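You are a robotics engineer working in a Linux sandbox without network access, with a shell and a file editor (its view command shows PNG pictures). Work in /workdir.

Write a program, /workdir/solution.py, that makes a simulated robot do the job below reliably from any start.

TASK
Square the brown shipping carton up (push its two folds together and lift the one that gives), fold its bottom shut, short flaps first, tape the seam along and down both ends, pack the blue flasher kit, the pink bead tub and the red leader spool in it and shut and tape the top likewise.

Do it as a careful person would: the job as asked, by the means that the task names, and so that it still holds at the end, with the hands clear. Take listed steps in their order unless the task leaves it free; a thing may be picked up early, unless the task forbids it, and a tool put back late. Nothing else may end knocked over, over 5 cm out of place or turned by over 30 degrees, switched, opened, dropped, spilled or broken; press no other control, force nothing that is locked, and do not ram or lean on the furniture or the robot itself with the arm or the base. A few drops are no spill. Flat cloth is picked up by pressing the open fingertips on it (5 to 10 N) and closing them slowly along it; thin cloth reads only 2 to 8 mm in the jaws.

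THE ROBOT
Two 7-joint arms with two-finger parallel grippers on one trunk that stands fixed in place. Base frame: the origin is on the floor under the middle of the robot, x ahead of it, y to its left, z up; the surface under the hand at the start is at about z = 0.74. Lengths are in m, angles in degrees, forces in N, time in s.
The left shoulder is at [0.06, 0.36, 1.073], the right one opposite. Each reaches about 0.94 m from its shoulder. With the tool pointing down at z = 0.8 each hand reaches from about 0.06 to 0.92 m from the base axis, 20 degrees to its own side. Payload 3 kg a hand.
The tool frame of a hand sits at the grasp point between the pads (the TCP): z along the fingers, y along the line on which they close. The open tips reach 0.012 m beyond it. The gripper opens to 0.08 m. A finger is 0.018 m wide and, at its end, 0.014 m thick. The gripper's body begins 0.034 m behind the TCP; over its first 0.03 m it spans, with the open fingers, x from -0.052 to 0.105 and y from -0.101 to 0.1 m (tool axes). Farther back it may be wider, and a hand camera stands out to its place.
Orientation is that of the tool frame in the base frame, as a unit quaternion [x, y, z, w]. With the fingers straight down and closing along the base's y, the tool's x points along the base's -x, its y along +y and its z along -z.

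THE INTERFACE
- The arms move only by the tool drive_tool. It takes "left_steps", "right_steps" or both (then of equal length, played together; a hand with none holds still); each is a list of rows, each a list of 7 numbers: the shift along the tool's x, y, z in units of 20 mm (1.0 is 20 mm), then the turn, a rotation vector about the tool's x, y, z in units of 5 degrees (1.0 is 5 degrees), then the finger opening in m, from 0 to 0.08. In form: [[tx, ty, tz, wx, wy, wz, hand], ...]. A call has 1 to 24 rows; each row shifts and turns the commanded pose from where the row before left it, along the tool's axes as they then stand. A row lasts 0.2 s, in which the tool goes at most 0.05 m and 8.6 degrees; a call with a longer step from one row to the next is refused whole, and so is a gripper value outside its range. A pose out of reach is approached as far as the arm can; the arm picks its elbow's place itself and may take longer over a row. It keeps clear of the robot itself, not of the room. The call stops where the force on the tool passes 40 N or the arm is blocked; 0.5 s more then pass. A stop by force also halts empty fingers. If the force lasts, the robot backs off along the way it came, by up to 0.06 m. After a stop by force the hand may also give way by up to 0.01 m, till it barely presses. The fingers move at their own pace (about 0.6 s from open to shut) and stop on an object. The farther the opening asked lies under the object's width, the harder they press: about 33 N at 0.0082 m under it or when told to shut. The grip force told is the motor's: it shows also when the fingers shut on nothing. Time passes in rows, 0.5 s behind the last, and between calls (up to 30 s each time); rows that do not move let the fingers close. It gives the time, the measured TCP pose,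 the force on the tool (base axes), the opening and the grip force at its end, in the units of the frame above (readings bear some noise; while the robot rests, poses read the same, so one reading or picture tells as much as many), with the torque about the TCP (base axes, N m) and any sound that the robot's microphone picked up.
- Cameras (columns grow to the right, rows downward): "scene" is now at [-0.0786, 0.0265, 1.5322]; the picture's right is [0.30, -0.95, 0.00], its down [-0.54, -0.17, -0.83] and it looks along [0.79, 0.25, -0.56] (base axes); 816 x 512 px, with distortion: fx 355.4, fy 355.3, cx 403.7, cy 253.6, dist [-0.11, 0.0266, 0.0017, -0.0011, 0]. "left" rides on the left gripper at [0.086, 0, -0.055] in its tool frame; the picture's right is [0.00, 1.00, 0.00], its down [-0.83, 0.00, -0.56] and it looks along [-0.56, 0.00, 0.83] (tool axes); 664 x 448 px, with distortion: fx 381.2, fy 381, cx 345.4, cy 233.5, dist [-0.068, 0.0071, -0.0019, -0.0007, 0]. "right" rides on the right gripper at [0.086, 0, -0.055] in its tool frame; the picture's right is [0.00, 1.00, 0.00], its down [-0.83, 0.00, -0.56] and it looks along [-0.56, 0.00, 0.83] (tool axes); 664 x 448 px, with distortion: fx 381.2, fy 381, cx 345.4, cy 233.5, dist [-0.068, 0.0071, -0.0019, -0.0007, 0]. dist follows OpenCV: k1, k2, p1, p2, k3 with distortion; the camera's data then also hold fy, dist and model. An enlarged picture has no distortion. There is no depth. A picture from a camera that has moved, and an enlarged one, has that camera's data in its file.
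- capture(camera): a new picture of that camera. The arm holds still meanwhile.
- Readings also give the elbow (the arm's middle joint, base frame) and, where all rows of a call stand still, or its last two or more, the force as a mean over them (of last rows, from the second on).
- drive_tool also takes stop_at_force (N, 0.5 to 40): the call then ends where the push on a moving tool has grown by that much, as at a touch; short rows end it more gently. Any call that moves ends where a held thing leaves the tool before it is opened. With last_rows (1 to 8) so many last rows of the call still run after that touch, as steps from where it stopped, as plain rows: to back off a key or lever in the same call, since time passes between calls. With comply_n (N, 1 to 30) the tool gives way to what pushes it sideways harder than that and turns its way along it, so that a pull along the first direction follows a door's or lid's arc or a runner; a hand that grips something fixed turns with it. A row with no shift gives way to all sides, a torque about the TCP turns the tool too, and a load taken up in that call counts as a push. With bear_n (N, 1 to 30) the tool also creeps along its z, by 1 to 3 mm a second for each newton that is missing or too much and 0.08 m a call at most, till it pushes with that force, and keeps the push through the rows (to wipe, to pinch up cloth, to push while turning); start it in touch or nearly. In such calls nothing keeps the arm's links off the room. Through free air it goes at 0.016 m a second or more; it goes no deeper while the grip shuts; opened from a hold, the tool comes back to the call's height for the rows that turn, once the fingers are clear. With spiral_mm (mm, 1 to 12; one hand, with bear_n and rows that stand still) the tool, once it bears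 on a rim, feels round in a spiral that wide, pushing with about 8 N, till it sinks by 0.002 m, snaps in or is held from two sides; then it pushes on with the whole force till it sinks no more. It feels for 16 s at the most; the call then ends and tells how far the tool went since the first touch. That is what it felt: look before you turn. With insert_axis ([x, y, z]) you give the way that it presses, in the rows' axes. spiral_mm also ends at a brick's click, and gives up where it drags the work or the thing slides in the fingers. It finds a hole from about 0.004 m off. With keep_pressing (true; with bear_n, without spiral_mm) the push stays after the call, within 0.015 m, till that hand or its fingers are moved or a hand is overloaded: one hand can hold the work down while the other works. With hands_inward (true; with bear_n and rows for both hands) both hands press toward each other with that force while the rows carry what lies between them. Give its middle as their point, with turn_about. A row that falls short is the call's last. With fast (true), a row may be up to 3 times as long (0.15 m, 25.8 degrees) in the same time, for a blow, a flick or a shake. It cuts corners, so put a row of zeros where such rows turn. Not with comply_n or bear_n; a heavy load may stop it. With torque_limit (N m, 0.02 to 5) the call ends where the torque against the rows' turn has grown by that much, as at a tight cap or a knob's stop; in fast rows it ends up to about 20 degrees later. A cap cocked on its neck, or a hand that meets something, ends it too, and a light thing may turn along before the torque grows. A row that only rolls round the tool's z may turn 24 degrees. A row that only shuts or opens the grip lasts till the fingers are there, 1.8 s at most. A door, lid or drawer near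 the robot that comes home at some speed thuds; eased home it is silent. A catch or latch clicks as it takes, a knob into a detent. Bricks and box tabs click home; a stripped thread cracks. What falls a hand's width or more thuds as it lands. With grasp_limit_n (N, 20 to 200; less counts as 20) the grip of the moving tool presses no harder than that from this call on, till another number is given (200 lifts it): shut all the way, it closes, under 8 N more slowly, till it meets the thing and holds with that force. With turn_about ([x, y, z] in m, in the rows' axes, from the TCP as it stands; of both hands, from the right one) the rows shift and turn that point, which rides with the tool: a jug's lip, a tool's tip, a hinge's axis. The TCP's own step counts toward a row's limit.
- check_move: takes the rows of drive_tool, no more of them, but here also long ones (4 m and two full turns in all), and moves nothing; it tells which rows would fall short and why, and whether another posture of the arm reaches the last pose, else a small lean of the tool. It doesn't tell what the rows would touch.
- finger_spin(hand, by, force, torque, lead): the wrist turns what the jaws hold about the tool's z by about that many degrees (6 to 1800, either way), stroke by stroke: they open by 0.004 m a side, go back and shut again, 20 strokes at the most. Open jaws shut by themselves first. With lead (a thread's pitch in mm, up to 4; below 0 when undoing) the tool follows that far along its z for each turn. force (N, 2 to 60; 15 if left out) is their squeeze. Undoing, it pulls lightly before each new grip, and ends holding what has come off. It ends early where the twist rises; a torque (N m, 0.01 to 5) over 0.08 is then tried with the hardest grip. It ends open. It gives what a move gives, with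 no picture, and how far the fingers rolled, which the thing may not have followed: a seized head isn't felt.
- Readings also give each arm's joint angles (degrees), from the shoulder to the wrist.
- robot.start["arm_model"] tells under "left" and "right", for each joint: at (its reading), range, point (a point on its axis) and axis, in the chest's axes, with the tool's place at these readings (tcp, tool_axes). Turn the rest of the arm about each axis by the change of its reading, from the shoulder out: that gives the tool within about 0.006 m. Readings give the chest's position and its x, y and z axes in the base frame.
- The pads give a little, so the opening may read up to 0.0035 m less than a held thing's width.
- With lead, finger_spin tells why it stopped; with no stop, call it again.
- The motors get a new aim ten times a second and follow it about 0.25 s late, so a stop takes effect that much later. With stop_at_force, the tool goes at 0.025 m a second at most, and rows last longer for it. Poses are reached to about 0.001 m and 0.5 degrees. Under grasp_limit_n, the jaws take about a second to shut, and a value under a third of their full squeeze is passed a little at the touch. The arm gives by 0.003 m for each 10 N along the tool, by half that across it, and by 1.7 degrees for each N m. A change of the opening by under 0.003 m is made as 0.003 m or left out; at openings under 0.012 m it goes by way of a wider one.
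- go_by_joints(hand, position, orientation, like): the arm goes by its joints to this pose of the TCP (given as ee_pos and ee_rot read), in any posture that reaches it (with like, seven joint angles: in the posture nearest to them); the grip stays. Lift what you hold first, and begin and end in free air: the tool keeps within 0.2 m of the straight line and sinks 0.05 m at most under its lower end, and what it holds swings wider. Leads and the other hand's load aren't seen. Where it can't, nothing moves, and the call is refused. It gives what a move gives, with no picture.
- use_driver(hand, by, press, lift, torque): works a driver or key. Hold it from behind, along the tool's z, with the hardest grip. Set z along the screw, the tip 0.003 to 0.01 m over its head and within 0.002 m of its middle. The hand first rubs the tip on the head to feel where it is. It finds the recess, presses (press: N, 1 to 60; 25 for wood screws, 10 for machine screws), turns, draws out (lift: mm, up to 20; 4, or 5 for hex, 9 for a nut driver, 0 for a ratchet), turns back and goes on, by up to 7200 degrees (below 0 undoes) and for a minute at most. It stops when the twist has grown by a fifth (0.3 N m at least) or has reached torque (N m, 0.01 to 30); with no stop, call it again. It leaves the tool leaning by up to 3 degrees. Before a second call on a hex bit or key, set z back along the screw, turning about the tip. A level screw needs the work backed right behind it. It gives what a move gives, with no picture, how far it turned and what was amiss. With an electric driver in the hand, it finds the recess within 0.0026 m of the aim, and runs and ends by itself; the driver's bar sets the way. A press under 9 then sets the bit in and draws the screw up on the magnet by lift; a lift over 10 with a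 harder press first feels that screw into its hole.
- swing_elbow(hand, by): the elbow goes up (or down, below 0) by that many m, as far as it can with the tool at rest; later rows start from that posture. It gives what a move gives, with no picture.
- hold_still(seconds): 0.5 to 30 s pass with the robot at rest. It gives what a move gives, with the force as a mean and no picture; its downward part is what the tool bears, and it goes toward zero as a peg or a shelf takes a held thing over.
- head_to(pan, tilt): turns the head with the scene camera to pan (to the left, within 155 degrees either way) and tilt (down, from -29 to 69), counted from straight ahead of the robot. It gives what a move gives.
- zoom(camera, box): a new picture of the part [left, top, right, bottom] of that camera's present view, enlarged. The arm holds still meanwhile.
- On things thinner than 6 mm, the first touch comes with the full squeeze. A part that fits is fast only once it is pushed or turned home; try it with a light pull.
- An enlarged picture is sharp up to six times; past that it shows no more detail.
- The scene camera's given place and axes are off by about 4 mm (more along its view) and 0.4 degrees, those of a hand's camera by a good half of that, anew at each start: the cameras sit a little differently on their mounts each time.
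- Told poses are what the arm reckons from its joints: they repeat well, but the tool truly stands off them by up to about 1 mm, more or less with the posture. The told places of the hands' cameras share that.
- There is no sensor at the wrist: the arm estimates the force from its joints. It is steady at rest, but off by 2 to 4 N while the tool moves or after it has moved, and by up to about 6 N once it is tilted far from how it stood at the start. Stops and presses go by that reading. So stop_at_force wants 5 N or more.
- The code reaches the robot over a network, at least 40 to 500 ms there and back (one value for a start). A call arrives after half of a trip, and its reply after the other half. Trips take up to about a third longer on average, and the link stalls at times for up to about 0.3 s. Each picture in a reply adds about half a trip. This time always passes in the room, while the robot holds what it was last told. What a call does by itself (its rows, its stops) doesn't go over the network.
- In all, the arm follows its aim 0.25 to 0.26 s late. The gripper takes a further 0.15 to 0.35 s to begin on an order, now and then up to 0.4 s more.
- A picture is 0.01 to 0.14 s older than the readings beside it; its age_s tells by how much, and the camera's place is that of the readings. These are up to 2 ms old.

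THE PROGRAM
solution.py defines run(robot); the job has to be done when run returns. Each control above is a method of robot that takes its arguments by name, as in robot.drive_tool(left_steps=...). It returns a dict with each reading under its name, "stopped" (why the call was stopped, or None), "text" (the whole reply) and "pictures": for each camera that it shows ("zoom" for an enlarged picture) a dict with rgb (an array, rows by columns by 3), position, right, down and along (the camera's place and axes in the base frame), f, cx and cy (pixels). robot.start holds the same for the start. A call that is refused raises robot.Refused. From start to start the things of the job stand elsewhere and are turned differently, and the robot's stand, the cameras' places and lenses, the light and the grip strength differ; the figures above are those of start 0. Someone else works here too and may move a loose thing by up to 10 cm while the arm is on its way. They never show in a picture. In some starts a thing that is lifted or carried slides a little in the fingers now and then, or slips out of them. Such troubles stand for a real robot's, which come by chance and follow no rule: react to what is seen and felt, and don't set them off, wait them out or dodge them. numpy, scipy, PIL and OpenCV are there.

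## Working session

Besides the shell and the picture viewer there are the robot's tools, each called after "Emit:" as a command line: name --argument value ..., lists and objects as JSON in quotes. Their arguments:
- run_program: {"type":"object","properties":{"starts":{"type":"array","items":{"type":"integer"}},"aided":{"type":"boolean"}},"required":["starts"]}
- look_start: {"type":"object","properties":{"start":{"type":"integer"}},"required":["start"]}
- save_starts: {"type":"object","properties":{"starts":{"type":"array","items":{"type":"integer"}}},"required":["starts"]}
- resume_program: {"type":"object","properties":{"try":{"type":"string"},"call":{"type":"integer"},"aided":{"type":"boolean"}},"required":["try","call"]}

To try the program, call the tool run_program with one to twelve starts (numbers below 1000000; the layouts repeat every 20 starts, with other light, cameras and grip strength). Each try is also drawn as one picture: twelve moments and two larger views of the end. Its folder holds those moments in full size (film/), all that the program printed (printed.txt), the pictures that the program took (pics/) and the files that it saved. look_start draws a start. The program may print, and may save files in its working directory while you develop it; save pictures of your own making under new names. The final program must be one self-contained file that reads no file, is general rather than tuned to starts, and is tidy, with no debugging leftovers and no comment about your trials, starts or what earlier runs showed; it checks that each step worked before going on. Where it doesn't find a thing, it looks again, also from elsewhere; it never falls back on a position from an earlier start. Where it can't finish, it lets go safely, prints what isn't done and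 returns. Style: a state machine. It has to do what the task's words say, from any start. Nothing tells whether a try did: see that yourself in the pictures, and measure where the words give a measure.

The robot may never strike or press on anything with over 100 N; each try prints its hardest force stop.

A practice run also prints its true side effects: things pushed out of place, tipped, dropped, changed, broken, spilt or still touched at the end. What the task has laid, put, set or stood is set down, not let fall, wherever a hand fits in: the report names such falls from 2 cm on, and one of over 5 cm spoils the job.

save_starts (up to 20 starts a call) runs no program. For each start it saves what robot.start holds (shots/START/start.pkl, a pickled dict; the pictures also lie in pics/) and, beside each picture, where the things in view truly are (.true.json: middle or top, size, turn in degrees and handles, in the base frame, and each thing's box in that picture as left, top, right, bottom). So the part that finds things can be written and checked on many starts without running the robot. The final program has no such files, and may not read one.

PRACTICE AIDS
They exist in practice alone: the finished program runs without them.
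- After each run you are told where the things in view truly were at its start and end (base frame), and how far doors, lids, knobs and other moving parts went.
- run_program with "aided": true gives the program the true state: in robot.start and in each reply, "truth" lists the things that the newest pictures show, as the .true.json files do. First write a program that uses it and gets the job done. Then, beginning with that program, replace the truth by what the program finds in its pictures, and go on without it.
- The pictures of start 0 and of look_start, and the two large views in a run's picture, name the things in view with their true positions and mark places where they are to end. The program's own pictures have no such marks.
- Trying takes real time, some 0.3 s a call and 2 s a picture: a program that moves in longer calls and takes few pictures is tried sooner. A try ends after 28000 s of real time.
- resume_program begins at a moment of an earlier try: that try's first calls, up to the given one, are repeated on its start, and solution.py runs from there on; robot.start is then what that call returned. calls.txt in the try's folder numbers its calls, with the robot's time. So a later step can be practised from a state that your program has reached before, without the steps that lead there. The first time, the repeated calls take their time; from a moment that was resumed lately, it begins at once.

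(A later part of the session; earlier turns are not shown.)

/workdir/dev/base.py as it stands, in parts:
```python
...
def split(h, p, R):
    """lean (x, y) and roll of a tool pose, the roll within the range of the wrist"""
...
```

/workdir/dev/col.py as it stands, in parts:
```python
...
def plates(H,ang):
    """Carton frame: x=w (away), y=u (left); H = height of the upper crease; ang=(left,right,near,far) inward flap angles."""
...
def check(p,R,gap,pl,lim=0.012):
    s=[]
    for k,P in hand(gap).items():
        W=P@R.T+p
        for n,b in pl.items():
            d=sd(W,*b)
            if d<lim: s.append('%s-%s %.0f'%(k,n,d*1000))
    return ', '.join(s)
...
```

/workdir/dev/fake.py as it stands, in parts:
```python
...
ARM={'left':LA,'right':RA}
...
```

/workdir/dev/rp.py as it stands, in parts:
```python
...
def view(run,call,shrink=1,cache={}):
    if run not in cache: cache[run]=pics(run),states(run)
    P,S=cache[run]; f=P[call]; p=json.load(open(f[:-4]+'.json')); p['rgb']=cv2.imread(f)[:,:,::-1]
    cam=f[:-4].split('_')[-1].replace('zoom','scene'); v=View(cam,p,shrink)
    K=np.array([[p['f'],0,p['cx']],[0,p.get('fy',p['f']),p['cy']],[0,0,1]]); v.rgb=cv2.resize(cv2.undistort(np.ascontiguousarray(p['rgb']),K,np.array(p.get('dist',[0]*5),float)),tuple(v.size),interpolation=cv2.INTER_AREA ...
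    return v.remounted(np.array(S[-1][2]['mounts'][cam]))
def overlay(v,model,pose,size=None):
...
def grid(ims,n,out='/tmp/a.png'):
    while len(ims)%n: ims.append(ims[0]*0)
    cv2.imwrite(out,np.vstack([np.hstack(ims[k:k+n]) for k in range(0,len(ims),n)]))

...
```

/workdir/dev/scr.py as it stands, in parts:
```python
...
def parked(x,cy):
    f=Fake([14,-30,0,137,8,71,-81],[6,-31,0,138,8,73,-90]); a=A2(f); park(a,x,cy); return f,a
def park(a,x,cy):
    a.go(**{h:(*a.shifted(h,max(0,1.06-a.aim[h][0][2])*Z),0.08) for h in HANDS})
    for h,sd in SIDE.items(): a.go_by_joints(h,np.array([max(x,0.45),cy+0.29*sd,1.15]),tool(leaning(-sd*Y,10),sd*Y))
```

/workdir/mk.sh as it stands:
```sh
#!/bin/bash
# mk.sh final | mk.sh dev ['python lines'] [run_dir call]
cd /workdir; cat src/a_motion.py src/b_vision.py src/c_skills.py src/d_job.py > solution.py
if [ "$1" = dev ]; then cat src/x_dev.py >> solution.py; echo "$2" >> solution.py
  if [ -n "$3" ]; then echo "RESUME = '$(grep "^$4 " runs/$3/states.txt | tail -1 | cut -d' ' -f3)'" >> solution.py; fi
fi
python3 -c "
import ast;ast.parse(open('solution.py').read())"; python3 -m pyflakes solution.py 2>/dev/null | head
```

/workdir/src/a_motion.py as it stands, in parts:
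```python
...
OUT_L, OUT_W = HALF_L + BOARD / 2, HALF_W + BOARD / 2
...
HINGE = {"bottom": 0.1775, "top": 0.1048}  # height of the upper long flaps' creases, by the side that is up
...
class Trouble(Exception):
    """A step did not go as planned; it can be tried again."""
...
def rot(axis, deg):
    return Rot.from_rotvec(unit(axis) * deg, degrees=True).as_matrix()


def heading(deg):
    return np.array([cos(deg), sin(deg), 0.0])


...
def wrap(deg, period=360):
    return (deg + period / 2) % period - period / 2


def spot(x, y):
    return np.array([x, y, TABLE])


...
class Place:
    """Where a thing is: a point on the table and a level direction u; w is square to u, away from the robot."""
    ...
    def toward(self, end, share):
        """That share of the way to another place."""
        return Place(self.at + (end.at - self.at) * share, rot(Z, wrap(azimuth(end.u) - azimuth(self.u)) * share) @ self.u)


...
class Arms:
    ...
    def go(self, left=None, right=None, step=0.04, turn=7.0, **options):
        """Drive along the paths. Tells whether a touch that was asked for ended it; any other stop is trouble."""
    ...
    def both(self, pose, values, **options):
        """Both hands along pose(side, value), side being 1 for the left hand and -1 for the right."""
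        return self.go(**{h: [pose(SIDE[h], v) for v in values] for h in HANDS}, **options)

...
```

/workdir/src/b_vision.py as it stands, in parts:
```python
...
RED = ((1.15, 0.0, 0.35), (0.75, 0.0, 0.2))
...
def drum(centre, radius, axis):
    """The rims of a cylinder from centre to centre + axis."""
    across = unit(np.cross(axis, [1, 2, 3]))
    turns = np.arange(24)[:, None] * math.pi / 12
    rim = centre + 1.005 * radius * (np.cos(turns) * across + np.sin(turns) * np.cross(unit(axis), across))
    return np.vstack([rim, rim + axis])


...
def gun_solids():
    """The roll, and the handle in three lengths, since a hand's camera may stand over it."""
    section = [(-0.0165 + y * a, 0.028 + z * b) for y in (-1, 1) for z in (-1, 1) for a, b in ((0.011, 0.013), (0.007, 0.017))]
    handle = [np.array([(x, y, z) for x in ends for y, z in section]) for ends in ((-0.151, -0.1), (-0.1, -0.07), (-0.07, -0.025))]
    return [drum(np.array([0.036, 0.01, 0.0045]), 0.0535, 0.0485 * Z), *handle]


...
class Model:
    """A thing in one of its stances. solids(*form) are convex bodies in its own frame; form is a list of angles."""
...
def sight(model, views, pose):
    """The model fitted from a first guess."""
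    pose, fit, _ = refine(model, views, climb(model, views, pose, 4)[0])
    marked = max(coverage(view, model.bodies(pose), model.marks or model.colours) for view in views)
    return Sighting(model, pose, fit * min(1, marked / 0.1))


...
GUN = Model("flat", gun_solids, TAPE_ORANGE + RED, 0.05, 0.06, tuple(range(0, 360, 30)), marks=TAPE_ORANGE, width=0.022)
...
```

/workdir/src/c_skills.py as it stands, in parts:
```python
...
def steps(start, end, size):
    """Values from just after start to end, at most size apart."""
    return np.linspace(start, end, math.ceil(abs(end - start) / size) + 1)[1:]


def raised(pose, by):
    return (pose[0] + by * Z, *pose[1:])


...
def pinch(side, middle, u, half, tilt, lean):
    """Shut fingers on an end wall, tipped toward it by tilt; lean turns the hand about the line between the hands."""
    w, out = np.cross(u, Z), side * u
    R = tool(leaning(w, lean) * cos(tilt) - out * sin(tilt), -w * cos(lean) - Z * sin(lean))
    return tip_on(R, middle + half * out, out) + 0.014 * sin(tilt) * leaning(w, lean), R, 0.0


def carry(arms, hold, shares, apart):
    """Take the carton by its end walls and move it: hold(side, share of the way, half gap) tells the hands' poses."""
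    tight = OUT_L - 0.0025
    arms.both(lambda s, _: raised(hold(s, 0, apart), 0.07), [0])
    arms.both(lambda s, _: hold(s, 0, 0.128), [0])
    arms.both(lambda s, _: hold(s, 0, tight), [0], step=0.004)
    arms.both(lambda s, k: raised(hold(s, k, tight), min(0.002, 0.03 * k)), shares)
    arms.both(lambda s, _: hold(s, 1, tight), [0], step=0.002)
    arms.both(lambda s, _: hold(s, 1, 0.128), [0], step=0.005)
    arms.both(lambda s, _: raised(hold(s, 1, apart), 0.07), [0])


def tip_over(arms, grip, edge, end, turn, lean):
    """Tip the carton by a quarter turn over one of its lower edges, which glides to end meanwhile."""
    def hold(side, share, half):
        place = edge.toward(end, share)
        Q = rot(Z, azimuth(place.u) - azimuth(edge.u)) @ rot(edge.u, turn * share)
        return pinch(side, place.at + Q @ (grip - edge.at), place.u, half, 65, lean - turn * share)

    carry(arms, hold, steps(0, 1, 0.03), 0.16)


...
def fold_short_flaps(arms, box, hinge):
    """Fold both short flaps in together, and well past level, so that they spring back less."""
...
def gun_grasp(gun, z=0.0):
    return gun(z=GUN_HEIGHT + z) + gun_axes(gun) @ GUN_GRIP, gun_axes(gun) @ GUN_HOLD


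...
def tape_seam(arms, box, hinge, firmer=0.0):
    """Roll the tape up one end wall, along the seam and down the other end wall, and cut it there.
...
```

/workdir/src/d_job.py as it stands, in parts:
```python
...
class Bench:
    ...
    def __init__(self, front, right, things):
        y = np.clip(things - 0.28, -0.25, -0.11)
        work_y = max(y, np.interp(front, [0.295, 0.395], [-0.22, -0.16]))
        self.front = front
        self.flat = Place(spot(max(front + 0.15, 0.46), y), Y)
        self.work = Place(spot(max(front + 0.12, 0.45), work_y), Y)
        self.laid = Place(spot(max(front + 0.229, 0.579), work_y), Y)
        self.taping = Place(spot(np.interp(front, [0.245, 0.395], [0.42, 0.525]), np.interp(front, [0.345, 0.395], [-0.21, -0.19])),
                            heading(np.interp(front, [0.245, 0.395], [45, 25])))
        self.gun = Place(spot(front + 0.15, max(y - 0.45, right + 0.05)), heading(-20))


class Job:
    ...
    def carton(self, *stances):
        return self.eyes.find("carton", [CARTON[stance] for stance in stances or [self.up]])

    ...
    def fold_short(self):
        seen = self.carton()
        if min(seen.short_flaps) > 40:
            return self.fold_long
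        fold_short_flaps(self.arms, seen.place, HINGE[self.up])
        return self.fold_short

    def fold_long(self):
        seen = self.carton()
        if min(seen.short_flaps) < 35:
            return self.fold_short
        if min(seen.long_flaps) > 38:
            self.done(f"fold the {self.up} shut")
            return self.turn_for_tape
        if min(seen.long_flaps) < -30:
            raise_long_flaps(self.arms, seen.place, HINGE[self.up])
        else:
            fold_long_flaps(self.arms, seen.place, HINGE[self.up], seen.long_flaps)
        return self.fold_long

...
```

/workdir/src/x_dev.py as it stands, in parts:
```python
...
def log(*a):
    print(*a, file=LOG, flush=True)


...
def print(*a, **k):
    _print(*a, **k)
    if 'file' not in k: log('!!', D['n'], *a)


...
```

```bash
cd /workdir/dev; cat kin.py | head -40; sed -n 1,40p col.py; cat > k9.py <<'EOF'
from scr import *
import traceback
def slide2(arms, box, end, hinge, L=(24,14), off=0.0):
    def hold(side, share, half):
        place = box.toward(end, share)
        return pinch(side, place(0, 0.035, hinge - 0.012), place.u, half, *(L if side > 0 else (18, -38)))
    def hov(s,k):
        p,R,o=hold(s,k,0.132); return p+0.07*Z-(s>0)*off*box.toward(end,k).w,R,o
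    arms.both(lambda s,_:hov(s,0),[0]); arms.both(lambda s,_:hold(s,0,0.128),[0]); arms.both(lambda s,k:hold(s,k,OUT_L),steps(0,1,0.05)); arms.both(lambda s,_:hold(s,1,0.128),[0]); arms.both(lambda s,_:hov(s,1),[0])
def mar(f,k):
    o=''
    for h in ARM:
        q=np.array([t[h][0] for t in f.trace[k:]]); A=ARM[h]; d=np.minimum(q-A.rng[:,0],A.rng[:,1]-q).min(0); d[3]=min(q[:,3].min()-27,A.rng[3,1]-q[:,3].max())
        o+=' %s%3.0f(j%d%s)'%(h[0],d.min(),d.argmin()+1,'s' if d.argmin()==3 and q[:,3].min()-27==d[3] else ' ')
    return o
def trial(x,y,az,up,edge,**kw):
    f,a=parked(max(edge+0.12,0.45),-0.16); work=Place(spot(max(edge+0.12,0.45),-0.16),Y); tape=Place(spot(x,y),heading(az)); aside=Place(spot(edge+0.15,-0.6),heading(-20)); H=HINGE[up]; o=''
    try:
        k=len(f.trace); slide2(a,Place(spot(x+0.004,y-0.009),heading(az-3.5)),work,H,**kw); o+='back'+mar(f,k); park(a,work.at[0],-0.16)
        a.go(right=gun_grasp(aside,0.1)); a.go(right=gun_grasp(aside,0.24)); k=len(f.trace); tape_seam(a,Place(spot(x+0.002,y-0.009),heading(az-3)),H); o+=' tape'+mar(f,k)
    except Trouble as e: o+=' T'
    return o
if __name__=='__main__':
  for y in (-0.19,-0.17):
    for az in (25,32,39):
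        print(y,az,'|',trial(0.525,y,az,'bottom',0.395),'|',trial(0.525,y,az,'bottom',0.395,L=(22,20),off=0.05)[:28],'|',trial(0.525,y,az,'top',0.395))
EOF
python3 k9.py
```

```text
import pickle, sys
sys.path.insert(0,'/workdir/dev')
from base import *
S=pickle.load(open('/workdir/shots/0/start.pkl','rb'))
CH=np.array([0,0,1.0731])
def rodr(a,t):
    K=np.array([[0,-a[2],a[1]],[a[2],0,-a[0]],[-a[1],a[0],0]])
    return np.eye(3)+math.sin(t)*K+(1-math.cos(t))*K@K
class Arm:
    def __init__(s,h):
        m=S['arm_model'][h]; s.at=np.array(m['at']); s.rng=np.array(m['range']); s.pt=np.array(m['point'])+CH
        s.ax=np.array([unit(a) for a in m['axis']]); s.tcp=np.array(m['tcp'])+CH; s.R0=np.array(m['tool_axes']).T
    def fk(s,q):
        R=np.eye(3);t=np.zeros(3);P=[];A=[]
        for i in range(7):
            P.append(R@s.pt[i]+t);A.append(R@s.ax[i])
            r=rodr(s.ax[i],math.radians(q[i]-s.at[i]))
            t=t+R@(s.pt[i]-r@s.pt[i]);R=R@r
        return R@s.tcp+t,R@s.R0,np.array(P),np.array(A)
    def ik(s,p,R,q0,it=60,centre=0.05):
        q=np.array(q0,float); mid=s.rng.mean(1); half=(s.rng[:,1]-s.rng[:,0])/2
        for k in range(it):
            x,Rx,P,A=s.fk(q)
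            e=np.r_[p-x,0.3*Rot.from_matrix(R@Rx.T).as_rotvec()]
            J=np.vstack([np.cross(A,x-P).T,0.3*A.T])
            Ji=J.T@np.linalg.inv(J@J.T+1e-4*np.eye(6))
            g=-((q-mid)/half)**5*centre*10 if k<it-6 else np.zeros(7)
            d=Ji@e+(np.eye(7)-Ji@J)@g
            n=np.abs(d).max()
            if n>0.3:d*=0.3/n
            q=np.clip(q+np.degrees(d),s.rng[:,0],s.rng[:,1])
        x,Rx,P,A=s.fk(q)
        return q,np.linalg.norm(p-x),np.degrees(Rot.from_matrix(R@Rx.T).magnitude()),P
    def follow(s,poses,q0,verbose=True,n=6):
        q=np.array(q0,float);out=[]
        for p,R,*_ in poses:
            x,Rx,_,_=s.fk(q); rv=Rot.from_matrix(R@Rx.T).as_rotvec(); worst=999
            for k in range(1,n+1):
                q,e,a,P=s.ik(x+(p-x)*k/n,Rot.from_rotvec(rv*k/n).as_matrix()@Rx,q,it=14)
                worst=min(worst,np.minimum(q-s.rng[:,0],s.rng[:,1]-q).min())
from base import *
def _box(lo,hi,s=0.004):
    ax=[np.linspace(a,b,max(2,int((b-a)/s)+1)) for a,b in zip(lo,hi)]
    P=np.stack(np.meshgrid(*ax,indexing='ij'),-1).reshape(-1,3)
    return P[(np.isclose(P,lo)|np.isclose(P,hi)).any(1)]
def hand(gap=0):
    g=gap/2
    f=np.vstack([_box([-0.009,g,-0.006],[0.009,g+0.014,0.012],0.003),_box([-0.0105,g+0.003,-0.034],[0.0105,g+0.026,-0.018]),_box([-0.01,g,-0.018],[0.01,g+0.019,-0.006])])
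    cam=_box([-0.016,-0.021,-0.009],[0.016,0.021,0.009])@np.array([[0.826,0,0.563],[0,1,0],[-0.563,0,0.826]])+[0.093,0,-0.068]
    a=np.linspace(0,6.28,40)
    l7=np.array([[0.046*math.cos(t),0.046*math.sin(t),z] for t in a for z in np.linspace(-0.11,-0.26,20)])
    return dict(finger=np.vstack([f,f*[1,-1,1]]),body=np.vstack([_box([-0.02,-0.102,-0.06],[0.02,0.102,-0.034]),_box([-0.032,-0.102,-0.11],[0.032,0.102,-0.06],0.006)]),
        black=_box([-0.053,-0.02,-0.082],[-0.03,0.02,-0.046]),cam=np.vstack([cam,_box([0.03,-0.015,-0.11],[0.09,0.015,-0.085])]),l7=l7)
def sd(P,c,R,h):
    q=np.abs((P-c)@R)-h
    return (np.linalg.norm(np.maximum(q,0),axis=1)+np.minimum(q.max(1),0)).min()
def plates(H,ang):
    """Carton frame: x=w (away), y=u (left); H = height of the upper crease; ang=(left,right,near,far) inward flap angles."""
    out={}
    for name,n,half,ln,dz,a in (('L',Y,0.1117,0.075,-0.003,ang[0]),('R',-Y,0.1117,0.075,-0.003,ang[1]),('N',-X,0.0767,0.11,0.001,ang[2]),('F',X,0.0767,0.11,0.001,ang[3])):
        t=np.cross(Z,n)
        out['w'+name]=(n*half+Z*(H+dz)/2,np.column_stack([n,t,Z]),np.array([0.0018,ln,(H+dz)/2]))
        e=Z*cos(a)-n*sin(a)
        out['f'+name]=(n*half+Z*(H+dz)+e*0.0375,np.column_stack([np.cross(t,e),t,e]),np.array([0.0018,ln-0.003,0.0375]))
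    out['table']=(-Z*0.05,np.eye(3),np.array([1,1,0.05]))
    return out
def check(p,R,gap,pl,lim=0.012):
    s=[]
    for k,P in hand(gap).items():
        W=P@R.T+p
        for n,b in pl.items():
            d=sd(W,*b)
            if d<lim: s.append('%s-%s %.0f'%(k,n,d*1000))
    return ', '.join(s)
from scipy.spatial import cKDTree
def hh(A,B,lim=0.03):
    s=[]
    for k,P in hand(A[2]).items():
        T=cKDTree(P@A[1].T+A[0])
        for n,Q in hand(B[2]).items():
-0.19 25 | back l -8(j4s) r 12(j4 ) tape l 35(j4s) r  5(j4 ) | back l 14(j4s) r 12(j4 ) tap | back l-14(j4s) r 12(j4 ) tape l 46(j6 ) r  5(j4 )
-0.19 32 | back l  9(j4s) r 17(j4 ) tape l 34(j4s) r -2(j4s) | back l 33(j4s) r 17(j4 ) tap | back l 17(j4s) r 17(j4 ) tape l 42(j6 ) r -2(j4s)
-0.19 39 | back l 32(j4s) r 22(j4 ) tape l 32(j4s) r-18(j4s) | back l 35(j4 ) r 22(j4 ) tap | back l 34(j4s) r 22(j4 ) tape l 38(j6 ) r-12(j4s)
-0.17 25 | back l-14(j4s) r 12(j4 ) tape l 42(j4s) r  2(j4 ) | back l 24(j4s) r 12(j4 ) tap | back l -6(j4s) r 12(j4 ) tape l 46(j6 ) r  3(j4 )
-0.17 32 | back l 21(j4s) r 17(j4 ) tape l 41(j4s) r  7(j4s) | back l 35(j4 ) r 17(j4 ) tap | back l 25(j4s) r 16(j4 ) tape l 41(j6 ) r  7(j4s)
-0.17 39 | back l 37(j4s) r 22(j4 ) tape l 39(j7 ) r -7(j4s) | back l 35(j4 ) r 22(j4 ) tap | back l 39(j4s) r 21(j4 ) tape l 37(j6 ) r -7(j4s)
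```

```bash
cd /workdir/dev; python3 - <<'EOF'
from k9 import *
H=0.1775; pl=col.plates(H,(88,88,50,50))
for L in ((24,14),(22,20),(24,20),(26,22)):
    for half,dz,dw in ((OUT_L-0.0025,0,0),(0.128,0,0),(0.13,0.02,-0.014),(0.13,0.04,-0.028)):
        p,R,o=pinch(1,np.array([0.035+dw,0,H-0.012+dz]),Y,half,*L); print(L,dz,col.check(p,R,0,pl,0.015))
for y,az in ((-0.18,28),(-0.175,29),(-0.19,28)):
  for L in ((24,14),(24,20)):
    print(y,az,L,'|',trial(0.525,y,az,'bottom',0.395,L=L,off=0.05),'|',trial(0.525,y,az,'top',0.395,L=L,off=0.05))
for x,y,az,e in ((0.49,-0.21,31.7,.345),(0.49,-0.2,34,.345),(0.455,-0.21,38.3,.295),(0.42,-0.21,45,.245)):
    print(x,y,az,'|',trial(x,y,az,'bottom',e,L=(24,20),off=0.05),'|',trial(x,y,az,'top',e,L=(24,20),off=0.05))
EOF
```

```text
(24, 14) 0 finger-wL -1, finger-fL 2, finger-fF 9, body-fN 9, body-fF -1
(24, 14) 0 finger-wL 15, body-fN 15, body-fF -1
(24, 14) 0.02 body-fN 13
(24, 14) 0.04 
(22, 20) 0 finger-wL -1, finger-fL 2, finger-fF 9, body-fN 2, body-fF -2
(22, 20) 0 finger-wL 15, body-fN 8, body-fF -1
(22, 20) 0.02 body-fN 6
(22, 20) 0.04 
(24, 20) 0 finger-wL -1, finger-fL 2, finger-fF 10, body-fN 3, body-fF -2
(24, 20) 0 finger-wL 15, body-fN 9, body-fF -1
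(24, 20) 0.02 body-fN 7
(24, 20) 0.04 
(26, 22) 0 finger-wL -1, finger-fL 1, finger-fF 12, body-fN 4, body-fF -1
(26, 22) 0 finger-wL 15, body-fN 7, body-fF -0
(26, 22) 0.02 body-fN 7
(26, 22) 0.04 
-0.18 28 (24, 14) | back l  6(j4s) r 14(j4 ) tape l 38(j4s) r  8(j4 ) | back l  1(j4s) r 14(j4 ) tape l 44(j6 ) r  8(j4 )
-0.18 28 (24, 20) | back l 24(j4s) r 14(j4 ) tape l 38(j4s) r  8(j4 ) | back l 23(j4s) r 14(j4 ) tape l 44(j6 ) r  8(j4 )
-0.175 29 (24, 14) | back l 16(j4s) r 15(j4 ) tape l 40(j4s) r  8(j4 ) | back l 14(j4s) r 14(j4 ) tape l 43(j6 ) r  8(j4 )
-0.175 29 (24, 20) | back l 29(j4s) r 15(j4 ) tape l 40(j4s) r  8(j4 ) | back l 27(j4s) r 14(j4 ) tape l 43(j6 ) r  8(j4 )
-0.19 28 (24, 14) | back l  4(j4s) r 14(j4 ) tape l 35(j4s) r  9(j4 ) | back l  5(j4s) r 14(j4 ) tape l 44(j6 ) r  9(j4 )
-0.19 28 (24, 20) | back l 20(j4s) r 14(j4 ) tape l 35(j4s) r  9(j4 ) | back l 18(j4s) r 14(j4 ) tape l 44(j6 ) r  9(j4 )
0.49 -0.21 31.7 | back l 28(j4 ) r 12(j4 ) tape l 36(j4s) r 12(j4 ) | back l 26(j6 ) r 11(j4 ) tape l 40(j6 ) r 11(j4 )
0.49 -0.2 34 | back l 28(j4 ) r 13(j4 ) tape l 38(j7 ) r 14(j4 ) | back l 27(j6 ) r 13(j4 ) tape l 38(j6 ) r 13(j4 )
0.455 -0.21 38.3 | back l 25(j4 ) r 11(j4 ) tape l 30(j7 ) r 15(j4 ) | back l 25(j6 ) r 11(j4 ) tape l 30(j7 ) r 15(j4 )
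0.42 -0.21 45 | back l 25(j4 ) r 11(j4 ) tape l 20(j7 ) r  8(j4 ) | back l 25(j6 ) r 10(j4 ) tape l 19(j7 ) r  8(j4 )
```

```bash
cd /workdir; python3 - <<'EOF'
s=open('src/c_skills.py').read()
s=s.replace('''def carry(arms, hold, shares, apart):
    """Take the carton by its end walls and move it: hold(side, share of the way, half gap) tells the hands' poses."""
    tight = OUT_L - 0.0025
    arms.both(lambda s, _: raised(hold(s, 0, apart), 0.07), [0])
''','''def carry(arms, hold, beside, shares):
    """Take the carton by its end walls and move it: hold(side, share of the way, half gap) tells the hands' poses.

    The hands come from, and go to, just over beside(side, share).
    """
    tight = OUT_L - 0.0025
    arms.both(lambda s, _: raised(beside(s, 0), 0.07), [0])
''').replace("arms.both(lambda s, _: raised(hold(s, 1, apart), 0.07), [0])","arms.both(lambda s, _: raised(beside(s, 1), 0.07), [0])")
s=s.replace("carry(arms, hold, steps(0, 1, 0.03), 0.16)","carry(arms, hold, partial(hold, half=0.16), steps(0, 1, 0.03))")
s=s.replace('''    def hold(side, share, half):
        place = box.toward(end, share)
        return pinch(side, place(0, 0.035, hinge - 0.012), place.u, half, *((24, 14) if side > 0 else (18, -38)))

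    carry(arms, hold, steps(0, 1, 0.05), 0.132)''','''    def hold(side, share, half, nearer=0.0):
        place = box.toward(end, share)
        return pinch(side, place(0, 0.035 - nearer, hinge - 0.012), place.u, half, *((24, 20) if side > 0 else (18, -38)))

    carry(arms, hold, lambda side, share: hold(side, share, 0.132, 0.05 if side > 0 else 0), steps(0, 1, 0.05))''')
open('src/c_skills.py','w').write(s)
s=open('src/d_job.py').read()
s=s.replace("np.interp(front, [0.345, 0.395], [-0.21, -0.19])","np.interp(front, [0.345, 0.395], [-0.205, -0.18])").replace("[45, 25])","[45, 28])")
s=s.replace('''        seen = self.carton()
        if min(seen.short_flaps) > 40:
            return self.fold_long
        fold_short_flaps(self.arms, seen.place, HINGE[self.up])
        return self.fold_short
''','''        fold_short_flaps(self.arms, self.carton().place, HINGE[self.up])
        if min(self.carton().short_flaps) < 20:
            raise Trouble("a short flap did not stay folded")
        return self.fold_long
''').replace('''        if min(seen.short_flaps) < 35:
            return self.fold_short
''','')
open('src/d_job.py','w').write(s)
EOF
./mk.sh dev '
CAND=[(-0.03,0.22,0),(0.0,0.2,-10),(0.04,0.055,18),(0.02,0.07,0),(0.0,0.09,0),(0.03,0.055,8),(0.0,0.06,8)]
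def shots(self,g):
    for dx,z,lean in CAND:
        self.arms.go(right=(gun_grasp(g,z)[0]+dx*g.u, gun_axes(g)@tool(leaning(X,lean),-X),0.08)); self.eyes.capture("right")
        t=D["truth"].get("red tape gun"); log("  cand",D["n"],dx,z,lean,*t["centre"][:2],t["yaw"])
def make_room(self):
    shots(self,self.gun); g=self.gun; self.gun_home=g
    self.arms.go(right=(*gun_grasp(g,0.045),0.06)); take_gun(self.arms,g,0.015)
    lay_gun(self.arms,self.bench.gun,0.015,Place(spot(self.bench.front + 0.16, g.at[1] - 0.09), heading(-5)))
    shots(self,self.bench.gun)
Job.make_room=make_room
'
```

```text
(no output)
```

Emit:
run_program --starts '[13,0,15,2]' --aided true

```text
start 13: the program ran to its end; ended at 56 s after 44 calls; force stops 0; side effects: none; picture: runs/074_start13/film.png
truly, at the start (base frame, m): brown shipping carton middle [0.42, -0.005, 0.742], turned -90.0 degrees; blue flasher kit middle [0.562, 0.195, 0.755], turned 97.0 degrees; brown shipping carton inside top [0.375, -0.005, 0.818], turned -90.0 degrees; pink bead tub middle [0.475, 0.21, 0.757], turned -90.0 degrees; red leader spool middle [0.38, 0.205, 0.756], turned -90.0 degrees; carton leaflet middle [0.8, -0.08, 0.873], turned -90.0 degrees; brown shipping carton back top flap middle [0.509, -0.155, 0.751], turned to 0.0 degrees (shut 90.0, open 0.0); red tape gun middle [0.46, -0.39, 0.769], turned 10.0 degrees; brown shipping carton back wall middle [0.42, -0.155, 0.751], turned to 178.0 degrees (shut 90.0, open 0.0); brown shipping carton front top flap middle [0.509, -0.005, 0.742], turned to 0.0 degrees (shut 90.0, open 0.0); brown shipping carton left top flap middle [0.505, 0.03, 0.748], turned to 0.0 degrees (shut 90.0, open 0.0)
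truly, at the end (base frame, m): brown shipping carton middle [0.42, -0.005, 0.742], turned -90.0 degrees; blue flasher kit middle [0.562, 0.195, 0.755], turned 97.0 degrees; brown shipping carton inside top [0.375, -0.005, 0.818], turned -90.0 degrees; pink bead tub middle [0.475, 0.21, 0.757], turned -90.0 degrees; red leader spool middle [0.38, 0.205, 0.756], turned -90.0 degrees; red tape gun middle [0.389, -0.598, 0.769], turned -20.0 degrees; orange club t-shirt middle [0.69, -0.588, 0.779], its own corners (two of the hem, then the upper outer ends) [[0.594, -0.605, 0.747], [0.683, -0.622, 0.746], [0.765, -0.651, 0.745], [0.653, -0.507, 0.745]], the middle of its top edge [0.789, -0.55, 0.755], 21% lying open; shirt basket middle [0.691, -0.592, 0.772], turned -89.0 degrees; brown shipping carton left top flap middle [0.505, 0.03, 0.748], turned to 0.0 degrees (shut 90.0, open 0.0); brown shipping carton left wall middle [0.42, 0.03, 0.748], turned to 2.0 degrees (shut 90.0, open 0.0)
truly, parts that move: brown shipping carton back top flap turns from 90 (shut) to 0 (open) degrees: 0 at the start, 0 to 0 on the way, 0 at the end; brown shipping carton back wall turns from 90 (shut) to 0 (open) degrees: 178 at the start, 178 to 178 on the way, 178 at the end; brown shipping carton front top flap turns from 90 (shut) to 0 (open) degrees: 0 at the start, 0 to 0 on the way, 0 at the end; brown shipping carton left top flap turns from 90 (shut) to 0 (open) degrees: 0 at the start, 0 to 0 on the way, 0 at the end; brown shipping carton left wall turns from 90 (shut) to 0 (open) degrees: 2 at the start, 2 to 2 on the way, 2 at the end; brown shipping carton right top flap turns from 90 (shut) to 0 (open) degrees: -0 at the start, -0 to -0 on the way, -0 at the end;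 brown shipping carton right wall turns from 90 (shut) to 0 (open) degrees: 2 at the start, 2 to 2 on the way, 2 at the end; brown shipping carton right bottom flap turns from 90 (shut) to 0 (open) degrees: -0 at the start, -0 to -0 on the way, -0 at the end
Not done: square the carton up; fold the bottom shut; tape the bottom; pack the blue flasher kit; pack the pink bead tub; pack the red leader spool; fold the top shut; tape the top; put the tape gun back

start 0: the program ran to its end; ended at 63 s after 45 calls; force stops 0; side effects: none; picture: runs/074_start0/film.png
truly, at the start (base frame, m): brown shipping carton middle [0.587, -0.047, 0.742], turned -85.0 degrees; blue flasher kit middle [0.748, 0.19, 0.755], turned 27.0 degrees; brown shipping carton inside top [0.543, -0.051, 0.818], turned -85.0 degrees; pink bead tub middle [0.622, 0.13, 0.757], turned -90.0 degrees; red leader spool middle [0.499, 0.186, 0.756], turned -101.0 degrees; brown shipping carton back wall middle [0.6, -0.196, 0.751], turned to 178.0 degrees (shut 90.0, open 0.0); brown shipping carton back bottom flap middle [0.512, -0.204, 0.751], turned to 0.0 degrees (shut 90.0, open 0.0); brown shipping carton back top flap middle [0.689, -0.189, 0.751], turned to 0.0 degrees (shut 90.0, open 0.0); brown shipping carton front bottom flap middle [0.499, -0.055, 0.742], turned to 0.0 degrees (shut 90.0, open 0.0); brown shipping carton left wall middle [0.584, -0.012, 0.748], turned to 2.0 degrees (shut 90.0, open 0.0); brown shipping carton left bottom flap middle [0.5, -0.019, 0.748], turned to 0.0 degrees (shut 90.0, open 0.0); brown shipping carton front top flap middle [0.676, -0.039, 0.742], turned to 0.0 degrees (shut 90.0, open 0.0); brown shipping carton left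 top flap middle [0.669, -0.005, 0.748], turned to 0.0 degrees (shut 90.0, open 0.0); red tape gun middle [0.625, -0.404, 0.769], turned 8.0 degrees; carton leaflet middle [0.955, -0.16, 0.873], turned -99.0 degrees
truly, at the end (base frame, m): brown shipping carton middle [0.587, -0.047, 0.742], turned -85.0 degrees; blue flasher kit middle [0.748, 0.19, 0.755], turned 27.0 degrees; brown shipping carton inside top [0.543, -0.051, 0.818], turned -85.0 degrees; pink bead tub middle [0.622, 0.13, 0.757], turned -90.0 degrees; red leader spool middle [0.499, 0.186, 0.756], turned -101.0 degrees; red tape gun middle [0.541, -0.627, 0.769], turned -20.0 degrees; orange club t-shirt middle [0.839, -0.636, 0.779], its own corners (two of the hem, then the upper outer ends) [[0.743, -0.651, 0.746], [0.832, -0.669, 0.746], [0.912, -0.699, 0.745], [0.803, -0.554, 0.745]], the middle of its top edge [0.938, -0.599, 0.755], 21% lying open; shirt basket middle [0.84, -0.64, 0.772], turned -90.0 degrees; brown shipping carton right bottom flap middle [0.519, -0.239, 0.744], turned to -0.0 degrees (shut 90.0, open 0.0); brown shipping carton back bottom flap middle [0.512, -0.204, 0.751], turned to 0.0 degrees (shut 90.0, open 0.0)
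truly, parts that move: brown shipping carton back wall turns from 90 (shut) to 0 (open) degrees: 178 at the start, 178 to 178 on the way, 178 at the end; brown shipping carton back bottom flap turns from 90 (shut) to 0 (open) degrees: 0 at the start, 0 to 0 on the way, 0 at the end; brown shipping carton back top flap turns from 90 (shut) to 0 (open) degrees: 0 at the start, 0 to 0 on the way, 0 at the end; brown shipping carton front bottom flap turns from 90 (shut) to 0 (open) degrees: 0 at the start, 0 to 0 on the way, 0 at the end; brown shipping carton left wall turns from 90 (shut) to 0 (open) degrees: 2 at the start, 2 to 2 on the way, 2 at the end; brown shipping carton left bottom flap turns from 90 (shut) to 0 (open) degrees: 0 at the start, 0 to 0 on the way, 0 at the end; brown shipping carton front top flap turns from 90 (shut) to 0 (open) degrees: 0 at the start, 0 to 0 on the way, 0 at the end; brown shipping carton left top flap turns from 90 (shut) to 0 (open) degrees: 0 at the start, 0 to 0 on the way, 0 at the end
Not done: square the carton up; fold the bottom shut; tape the bottom; pack the blue flasher kit; pack the pink bead tub; pack the red leader spool; fold the top shut; tape the top; put the tape gun back

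start 15: the program ran to its end; ended at 65 s after 45 calls; force stops 0; side effects: none; picture: runs/074_start15/film.png
truly, at the start (base frame, m): blue flasher kit middle [0.646, 0.173, 0.755], turned -111.0 degrees; brown shipping carton inside top [0.479, -0.038, 0.818], turned -93.0 degrees; pink bead tub middle [0.552, 0.199, 0.757], turned -81.0 degrees; red leader spool middle [0.389, 0.128, 0.756], turned -87.0 degrees; brown shipping carton back wall middle [0.516, -0.19, 0.751], turned to 178.0 degrees (shut 90.0, open 0.0); brown shipping carton back bottom flap middle [0.427, -0.186, 0.751], turned to 0.0 degrees (shut 90.0, open 0.0); brown shipping carton back top flap middle [0.605, -0.194, 0.751], turned to 0.0 degrees (shut 90.0, open 0.0); brown shipping carton front bottom flap middle [0.435, -0.036, 0.742], turned to 0.0 degrees (shut 90.0, open 0.0); brown shipping carton left wall middle [0.525, -0.005, 0.748], turned to 2.0 degrees (shut 90.0, open 0.0); brown shipping carton front top flap middle [0.612, -0.044, 0.742], turned to 0.0 degrees (shut 90.0, open 0.0); brown shipping carton left bottom flap middle [0.44, -0.001, 0.748], turned to 0.0 degrees (shut 90.0, open 0.0); brown shipping carton left top flap middle [0.61, -0.009, 0.748], turned to 0.0 degrees (shut 90.0, open 0.0); red tape gun middle [0.488, -0.431, 0.769], turned 6.0 degrees; mug middle [0.92, 0.4, 0.787], turned 130.0 degrees
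truly, at the end (base frame, m): brown shipping carton middle [0.523, -0.04, 0.742], turned -93.0 degrees; blue flasher kit middle [0.646, 0.173, 0.755], turned -111.0 degrees; brown shipping carton inside top [0.479, -0.038, 0.818], turned -93.0 degrees; pink bead tub middle [0.552, 0.199, 0.757], turned -81.0 degrees; red leader spool middle [0.389, 0.128, 0.756], turned -87.0 degrees; red tape gun middle [0.443, -0.633, 0.769], turned -20.0 degrees; orange club t-shirt middle [0.739, -0.636, 0.779], its own corners (two of the hem, then the upper outer ends) [[0.643, -0.651, 0.746], [0.732, -0.669, 0.746], [0.812, -0.699, 0.745], [0.703, -0.554, 0.745]], the middle of its top edge [0.838, -0.599, 0.755], 21% lying open; shirt basket middle [0.74, -0.64, 0.772], turned -90.0 degrees; brown shipping carton right bottom flap middle [0.43, -0.221, 0.744], turned to -0.0 degrees (shut 90.0, open 0.0)
truly, parts that move: brown shipping carton back wall turns from 90 (shut) to 0 (open) degrees: 178 at the start, 178 to 178 on the way, 178 at the end; brown shipping carton back bottom flap turns from 90 (shut) to 0 (open) degrees: 0 at the start, 0 to 0 on the way, 0 at the end; brown shipping carton back top flap turns from 90 (shut) to 0 (open) degrees: 0 at the start, 0 to 0 on the way, 0 at the end; brown shipping carton front bottom flap turns from 90 (shut) to 0 (open) degrees: 0 at the start, 0 to 0 on the way, 0 at the end; brown shipping carton left wall turns from 90 (shut) to 0 (open) degrees: 2 at the start, 2 to 2 on the way, 2 at the end; brown shipping carton front top flap turns from 90 (shut) to 0 (open) degrees: 0 at the start, 0 to 0 on the way, 0 at the end; brown shipping carton left bottom flap turns from 90 (shut) to 0 (open) degrees: 0 at the start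, 0 to 0 on the way, 0 at the end; brown shipping carton left top flap turns from 90 (shut) to 0 (open) degrees: 0 at the start, 0 to 0 on the way, 0 at the end
Not done: square the carton up; fold the bottom shut; tape the bottom; pack the blue flasher kit; pack the pink bead tub; pack the red leader spool; fold the top shut; tape the top; put the tape gun back

start 2: the program ran to its end; ended at 45 s after 45 calls; force stops 0; side effects: none; picture: runs/074_start2/film.png
truly, at the start (base frame, m): brown shipping carton middle [0.551, 0.004, 0.742], turned -111.0 degrees; blue flasher kit middle [0.703, 0.173, 0.755], turned 100.0 degrees; brown shipping carton inside top [0.509, 0.02, 0.818], turned -111.0 degrees; pink bead tub middle [0.57, 0.24, 0.757], turned -69.0 degrees; red leader spool middle [0.484, 0.23, 0.756], turned -95.0 degrees; brown shipping carton back top flap middle [0.579, -0.168, 0.751], turned to 0.0 degrees (shut 90.0, open 0.0); brown shipping carton back wall middle [0.496, -0.136, 0.751], turned to 178.0 degrees (shut 90.0, open 0.0); brown shipping carton front top flap middle [0.634, -0.029, 0.742], turned to 0.0 degrees (shut 90.0, open 0.0); brown shipping carton left top flap middle [0.643, 0.006, 0.748], turned to 0.0 degrees (shut 90.0, open 0.0); brown shipping carton left wall middle [0.564, 0.036, 0.748], turned to 2.0 degrees (shut 90.0, open 0.0); brown shipping carton back bottom flap middle [0.414, -0.104, 0.751], turned to 0.0 degrees (shut 90.0, open 0.0); brown shipping carton front bottom flap middle [0.468, 0.036, 0.742], turned to 0.0 degrees (shut 90.0, open 0.0); brown shipping carton left bottom flap middle [0.484, 0.067, 0.748], turned to 0.0 degrees (shut 90.0, open 0.0); red tape gun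 middle [0.57, -0.35, 0.769], turned 7.0 degrees; carton leaflet middle [0.89, 0.04, 0.873], turned -83.0 degrees
truly, at the end (base frame, m): brown shipping carton middle [0.551, 0.004, 0.742], turned -111.0 degrees; blue flasher kit middle [0.703, 0.173, 0.755], turned 100.0 degrees; brown shipping carton inside top [0.509, 0.02, 0.818], turned -111.0 degrees; pink bead tub middle [0.57, 0.24, 0.757], turned -69.0 degrees; red leader spool middle [0.484, 0.23, 0.756], turned -95.0 degrees; red tape gun middle [0.494, -0.62, 0.769], turned -20.0 degrees; orange club t-shirt middle [0.789, -0.586, 0.779], its own corners (two of the hem, then the upper outer ends) [[0.693, -0.601, 0.746], [0.782, -0.619, 0.746], [0.862, -0.649, 0.745], [0.753, -0.504, 0.745]], the middle of its top edge [0.888, -0.549, 0.755], 21% lying open; shirt basket middle [0.79, -0.59, 0.772], turned -90.0 degrees; brown shipping carton left bottom flap middle [0.484, 0.067, 0.748], turned to 0.0 degrees (shut 90.0, open 0.0); brown shipping carton left wall middle [0.564, 0.036, 0.748], turned to 2.0 degrees (shut 90.0, open 0.0); brown shipping carton front bottom flap middle [0.468, 0.036, 0.742], turned to 0.0 degrees (shut 90.0, open 0.0)
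truly, parts that move: brown shipping carton back top flap turns from 90 (shut) to 0 (open) degrees: 0 at the start, 0 to 0 on the way, 0 at the end; brown shipping carton back wall turns from 90 (shut) to 0 (open) degrees: 178 at the start, 178 to 178 on the way, 178 at the end; brown shipping carton front top flap turns from 90 (shut) to 0 (open) degrees: 0 at the start, 0 to 0 on the way, 0 at the end; brown shipping carton left top flap turns from 90 (shut) to 0 (open) degrees: 0 at the start, 0 to 0 on the way, 0 at the end; brown shipping carton left wall turns from 90 (shut) to 0 (open) degrees: 2 at the start, 2 to 2 on the way, 2 at the end; brown shipping carton back bottom flap turns from 90 (shut) to 0 (open) degrees: 0 at the start, 0 to 0 on the way, 0 at the end; brown shipping carton front bottom flap turns from 90 (shut) to 0 (open) degrees: 0 at the start, 0 to 0 on the way, 0 at the end; brown shipping carton left bottom flap turns from 90 (shut) to 0 (open) degrees: 0 at the start, 0 to 0 on the way, 0 at the end
Not done: square the carton up; fold the bottom shut; tape the bottom; pack the blue flasher kit; pack the pink bead tub; pack the red leader spool; fold the top shut; tape the top; put the tape gun back
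```

```bash
cd /workdir/dev; cat > g5.py <<'EOF'
from rp import *
G=Model('flat',lambda:[drum(np.array([0.036, 0.01, 0.053]), 0.0335, 0.001 * Z), *gun_solids()[1:]],RED,0.05,0.06)
R={}; ims={}
for r in sorted(x.split('/')[-1] for x in glob.glob('../runs/074_*')):
  for l in open('../runs/'+r+'/log.txt'):
    if not l.startswith('  cand'): continue
    a=l.split()[1:]; c=int(a[0]); key=tuple(a[1:4]); t=np.array(a[4:],float)
    def E(p): return np.r_[rot(Z,-t[2])[:2,:2]@(p[:2]-t[:2])*1000,wrap(p[2]-t[2])]
    for sh in ((1,2) if float(key[1])>0.15 else (2,3,4)):
        v=view(r,c,sh)
        for off in ([0.004,-0.003,3],[-0.015,0.003,-3],[0.018,0,0]):
            g=sight(GUN,[v],t+off); R.setdefault((key,'edge',sh),[]).append([g.fit,*E(g.pose)])
    ims.setdefault(key,[]).append(overlay(view(r,c,2),GUN,t,(400,270)))
for k,v in R.items():
    v=np.array(v); print(k,'fit min %.2f med %.2f'%(v[:,0].min(),np.median(v[:,0])),'med',np.median(v[:,1:],0),'max',np.abs(v[:,1:]).max(0))
grid([v[j] for j in (0,1,5) for v in list(ims.values())[:5]],5)
EOF
python3 g5.py
```

```text
(('-0.03', '0.22', '0'), 'edge', 1) fit min 0.67 med 0.73 med [0.6 0.3 0.3] max [1.4 2.3 0.4]
(('-0.03', '0.22', '0'), 'edge', 2) fit min 0.78 med 0.80 med [1.2 0.2 0.3] max [2.4 2.5 0.4]
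(('0.0', '0.2', '-10'), 'edge', 1) fit min 0.74 med 0.76 med [-0.1  0.2  0.3] max [2.  2.7 0.4]
(('0.0', '0.2', '-10'), 'edge', 2) fit min 0.77 med 0.80 med [0.8 0.1 0.3] max [1.9 2.8 0.4]
(('0.04', '0.055', '18'), 'edge', 2) fit min 0.35 med 0.62 med [ 2.  -0.4  0.2] max [4.8 2.8 0.8]
(('0.04', '0.055', '18'), 'edge', 3) fit min 0.54 med 0.72 med [ 2.1 -0.4  0.3] max [5.8 2.4 0.5]
(('0.04', '0.055', '18'), 'edge', 4) fit min 0.68 med 0.77 med [ 1.9 -0.5  0.2] max [5.6 2.4 0.5]
(('0.02', '0.07', '0'), 'edge', 2) fit min 0.56 med 0.68 med [ 1.1 -0.3  0.3] max [14.6  2.5  0.4]
(('0.02', '0.07', '0'), 'edge', 3) fit min 0.75 med 0.82 med [ 1.  -0.3  0.3] max [3.8 2.4 0.5]
(('0.02', '0.07', '0'), 'edge', 4) fit min 0.80 med 0.83 med [ 0.8 -0.4  0.2] max [3.9 2.4 0.6]
(('0.0', '0.09', '0'), 'edge', 2) fit min 0.68 med 0.75 med [ 0.3 -0.2  0.2] max [3.1 2.6 0.4]
(('0.0', '0.09', '0'), 'edge', 3) fit min 0.79 med 0.82 med [ 0.3 -0.3  0.2] max [3.  2.8 0.3]
(('0.0', '0.09', '0'), 'edge', 4) fit min 0.81 med 0.84 med [ 0.7 -0.3  0.2] max [3.5 2.4 0.5]
(('0.03', '0.055', '8'), 'edge', 2) fit min 0.49 med 0.67 med [ 1.4 -0.8  0.3] max [7.9 2.7 0.6]
(('0.03', '0.055', '8'), 'edge', 3) fit min 0.71 med 0.77 med [ 1.5 -0.6  0.3] max [4.8 2.6 0.5]
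(('0.03', '0.055', '8'), 'edge', 4) fit min 0.77 med 0.81 med [ 1.3 -0.7  0.2] max [4.4 2.5 0.4]
(('0.0', '0.06', '8'), 'edge', 2) fit min 0.46 med 0.80 med [ 1.4 -0.7  0.3] max [36.4  2.8  1. ]
(('0.0', '0.06', '8'), 'edge', 3) fit min 0.67 med 0.85 med [ 0.6 -0.6  0.2] max [13.9  2.8  0.5]
(('0.0', '0.06', '8'), 'edge', 4) fit min 0.67 med 0.82 med [ 0.3 -0.4  0.3] max [10.4  2.9  0.6]
```

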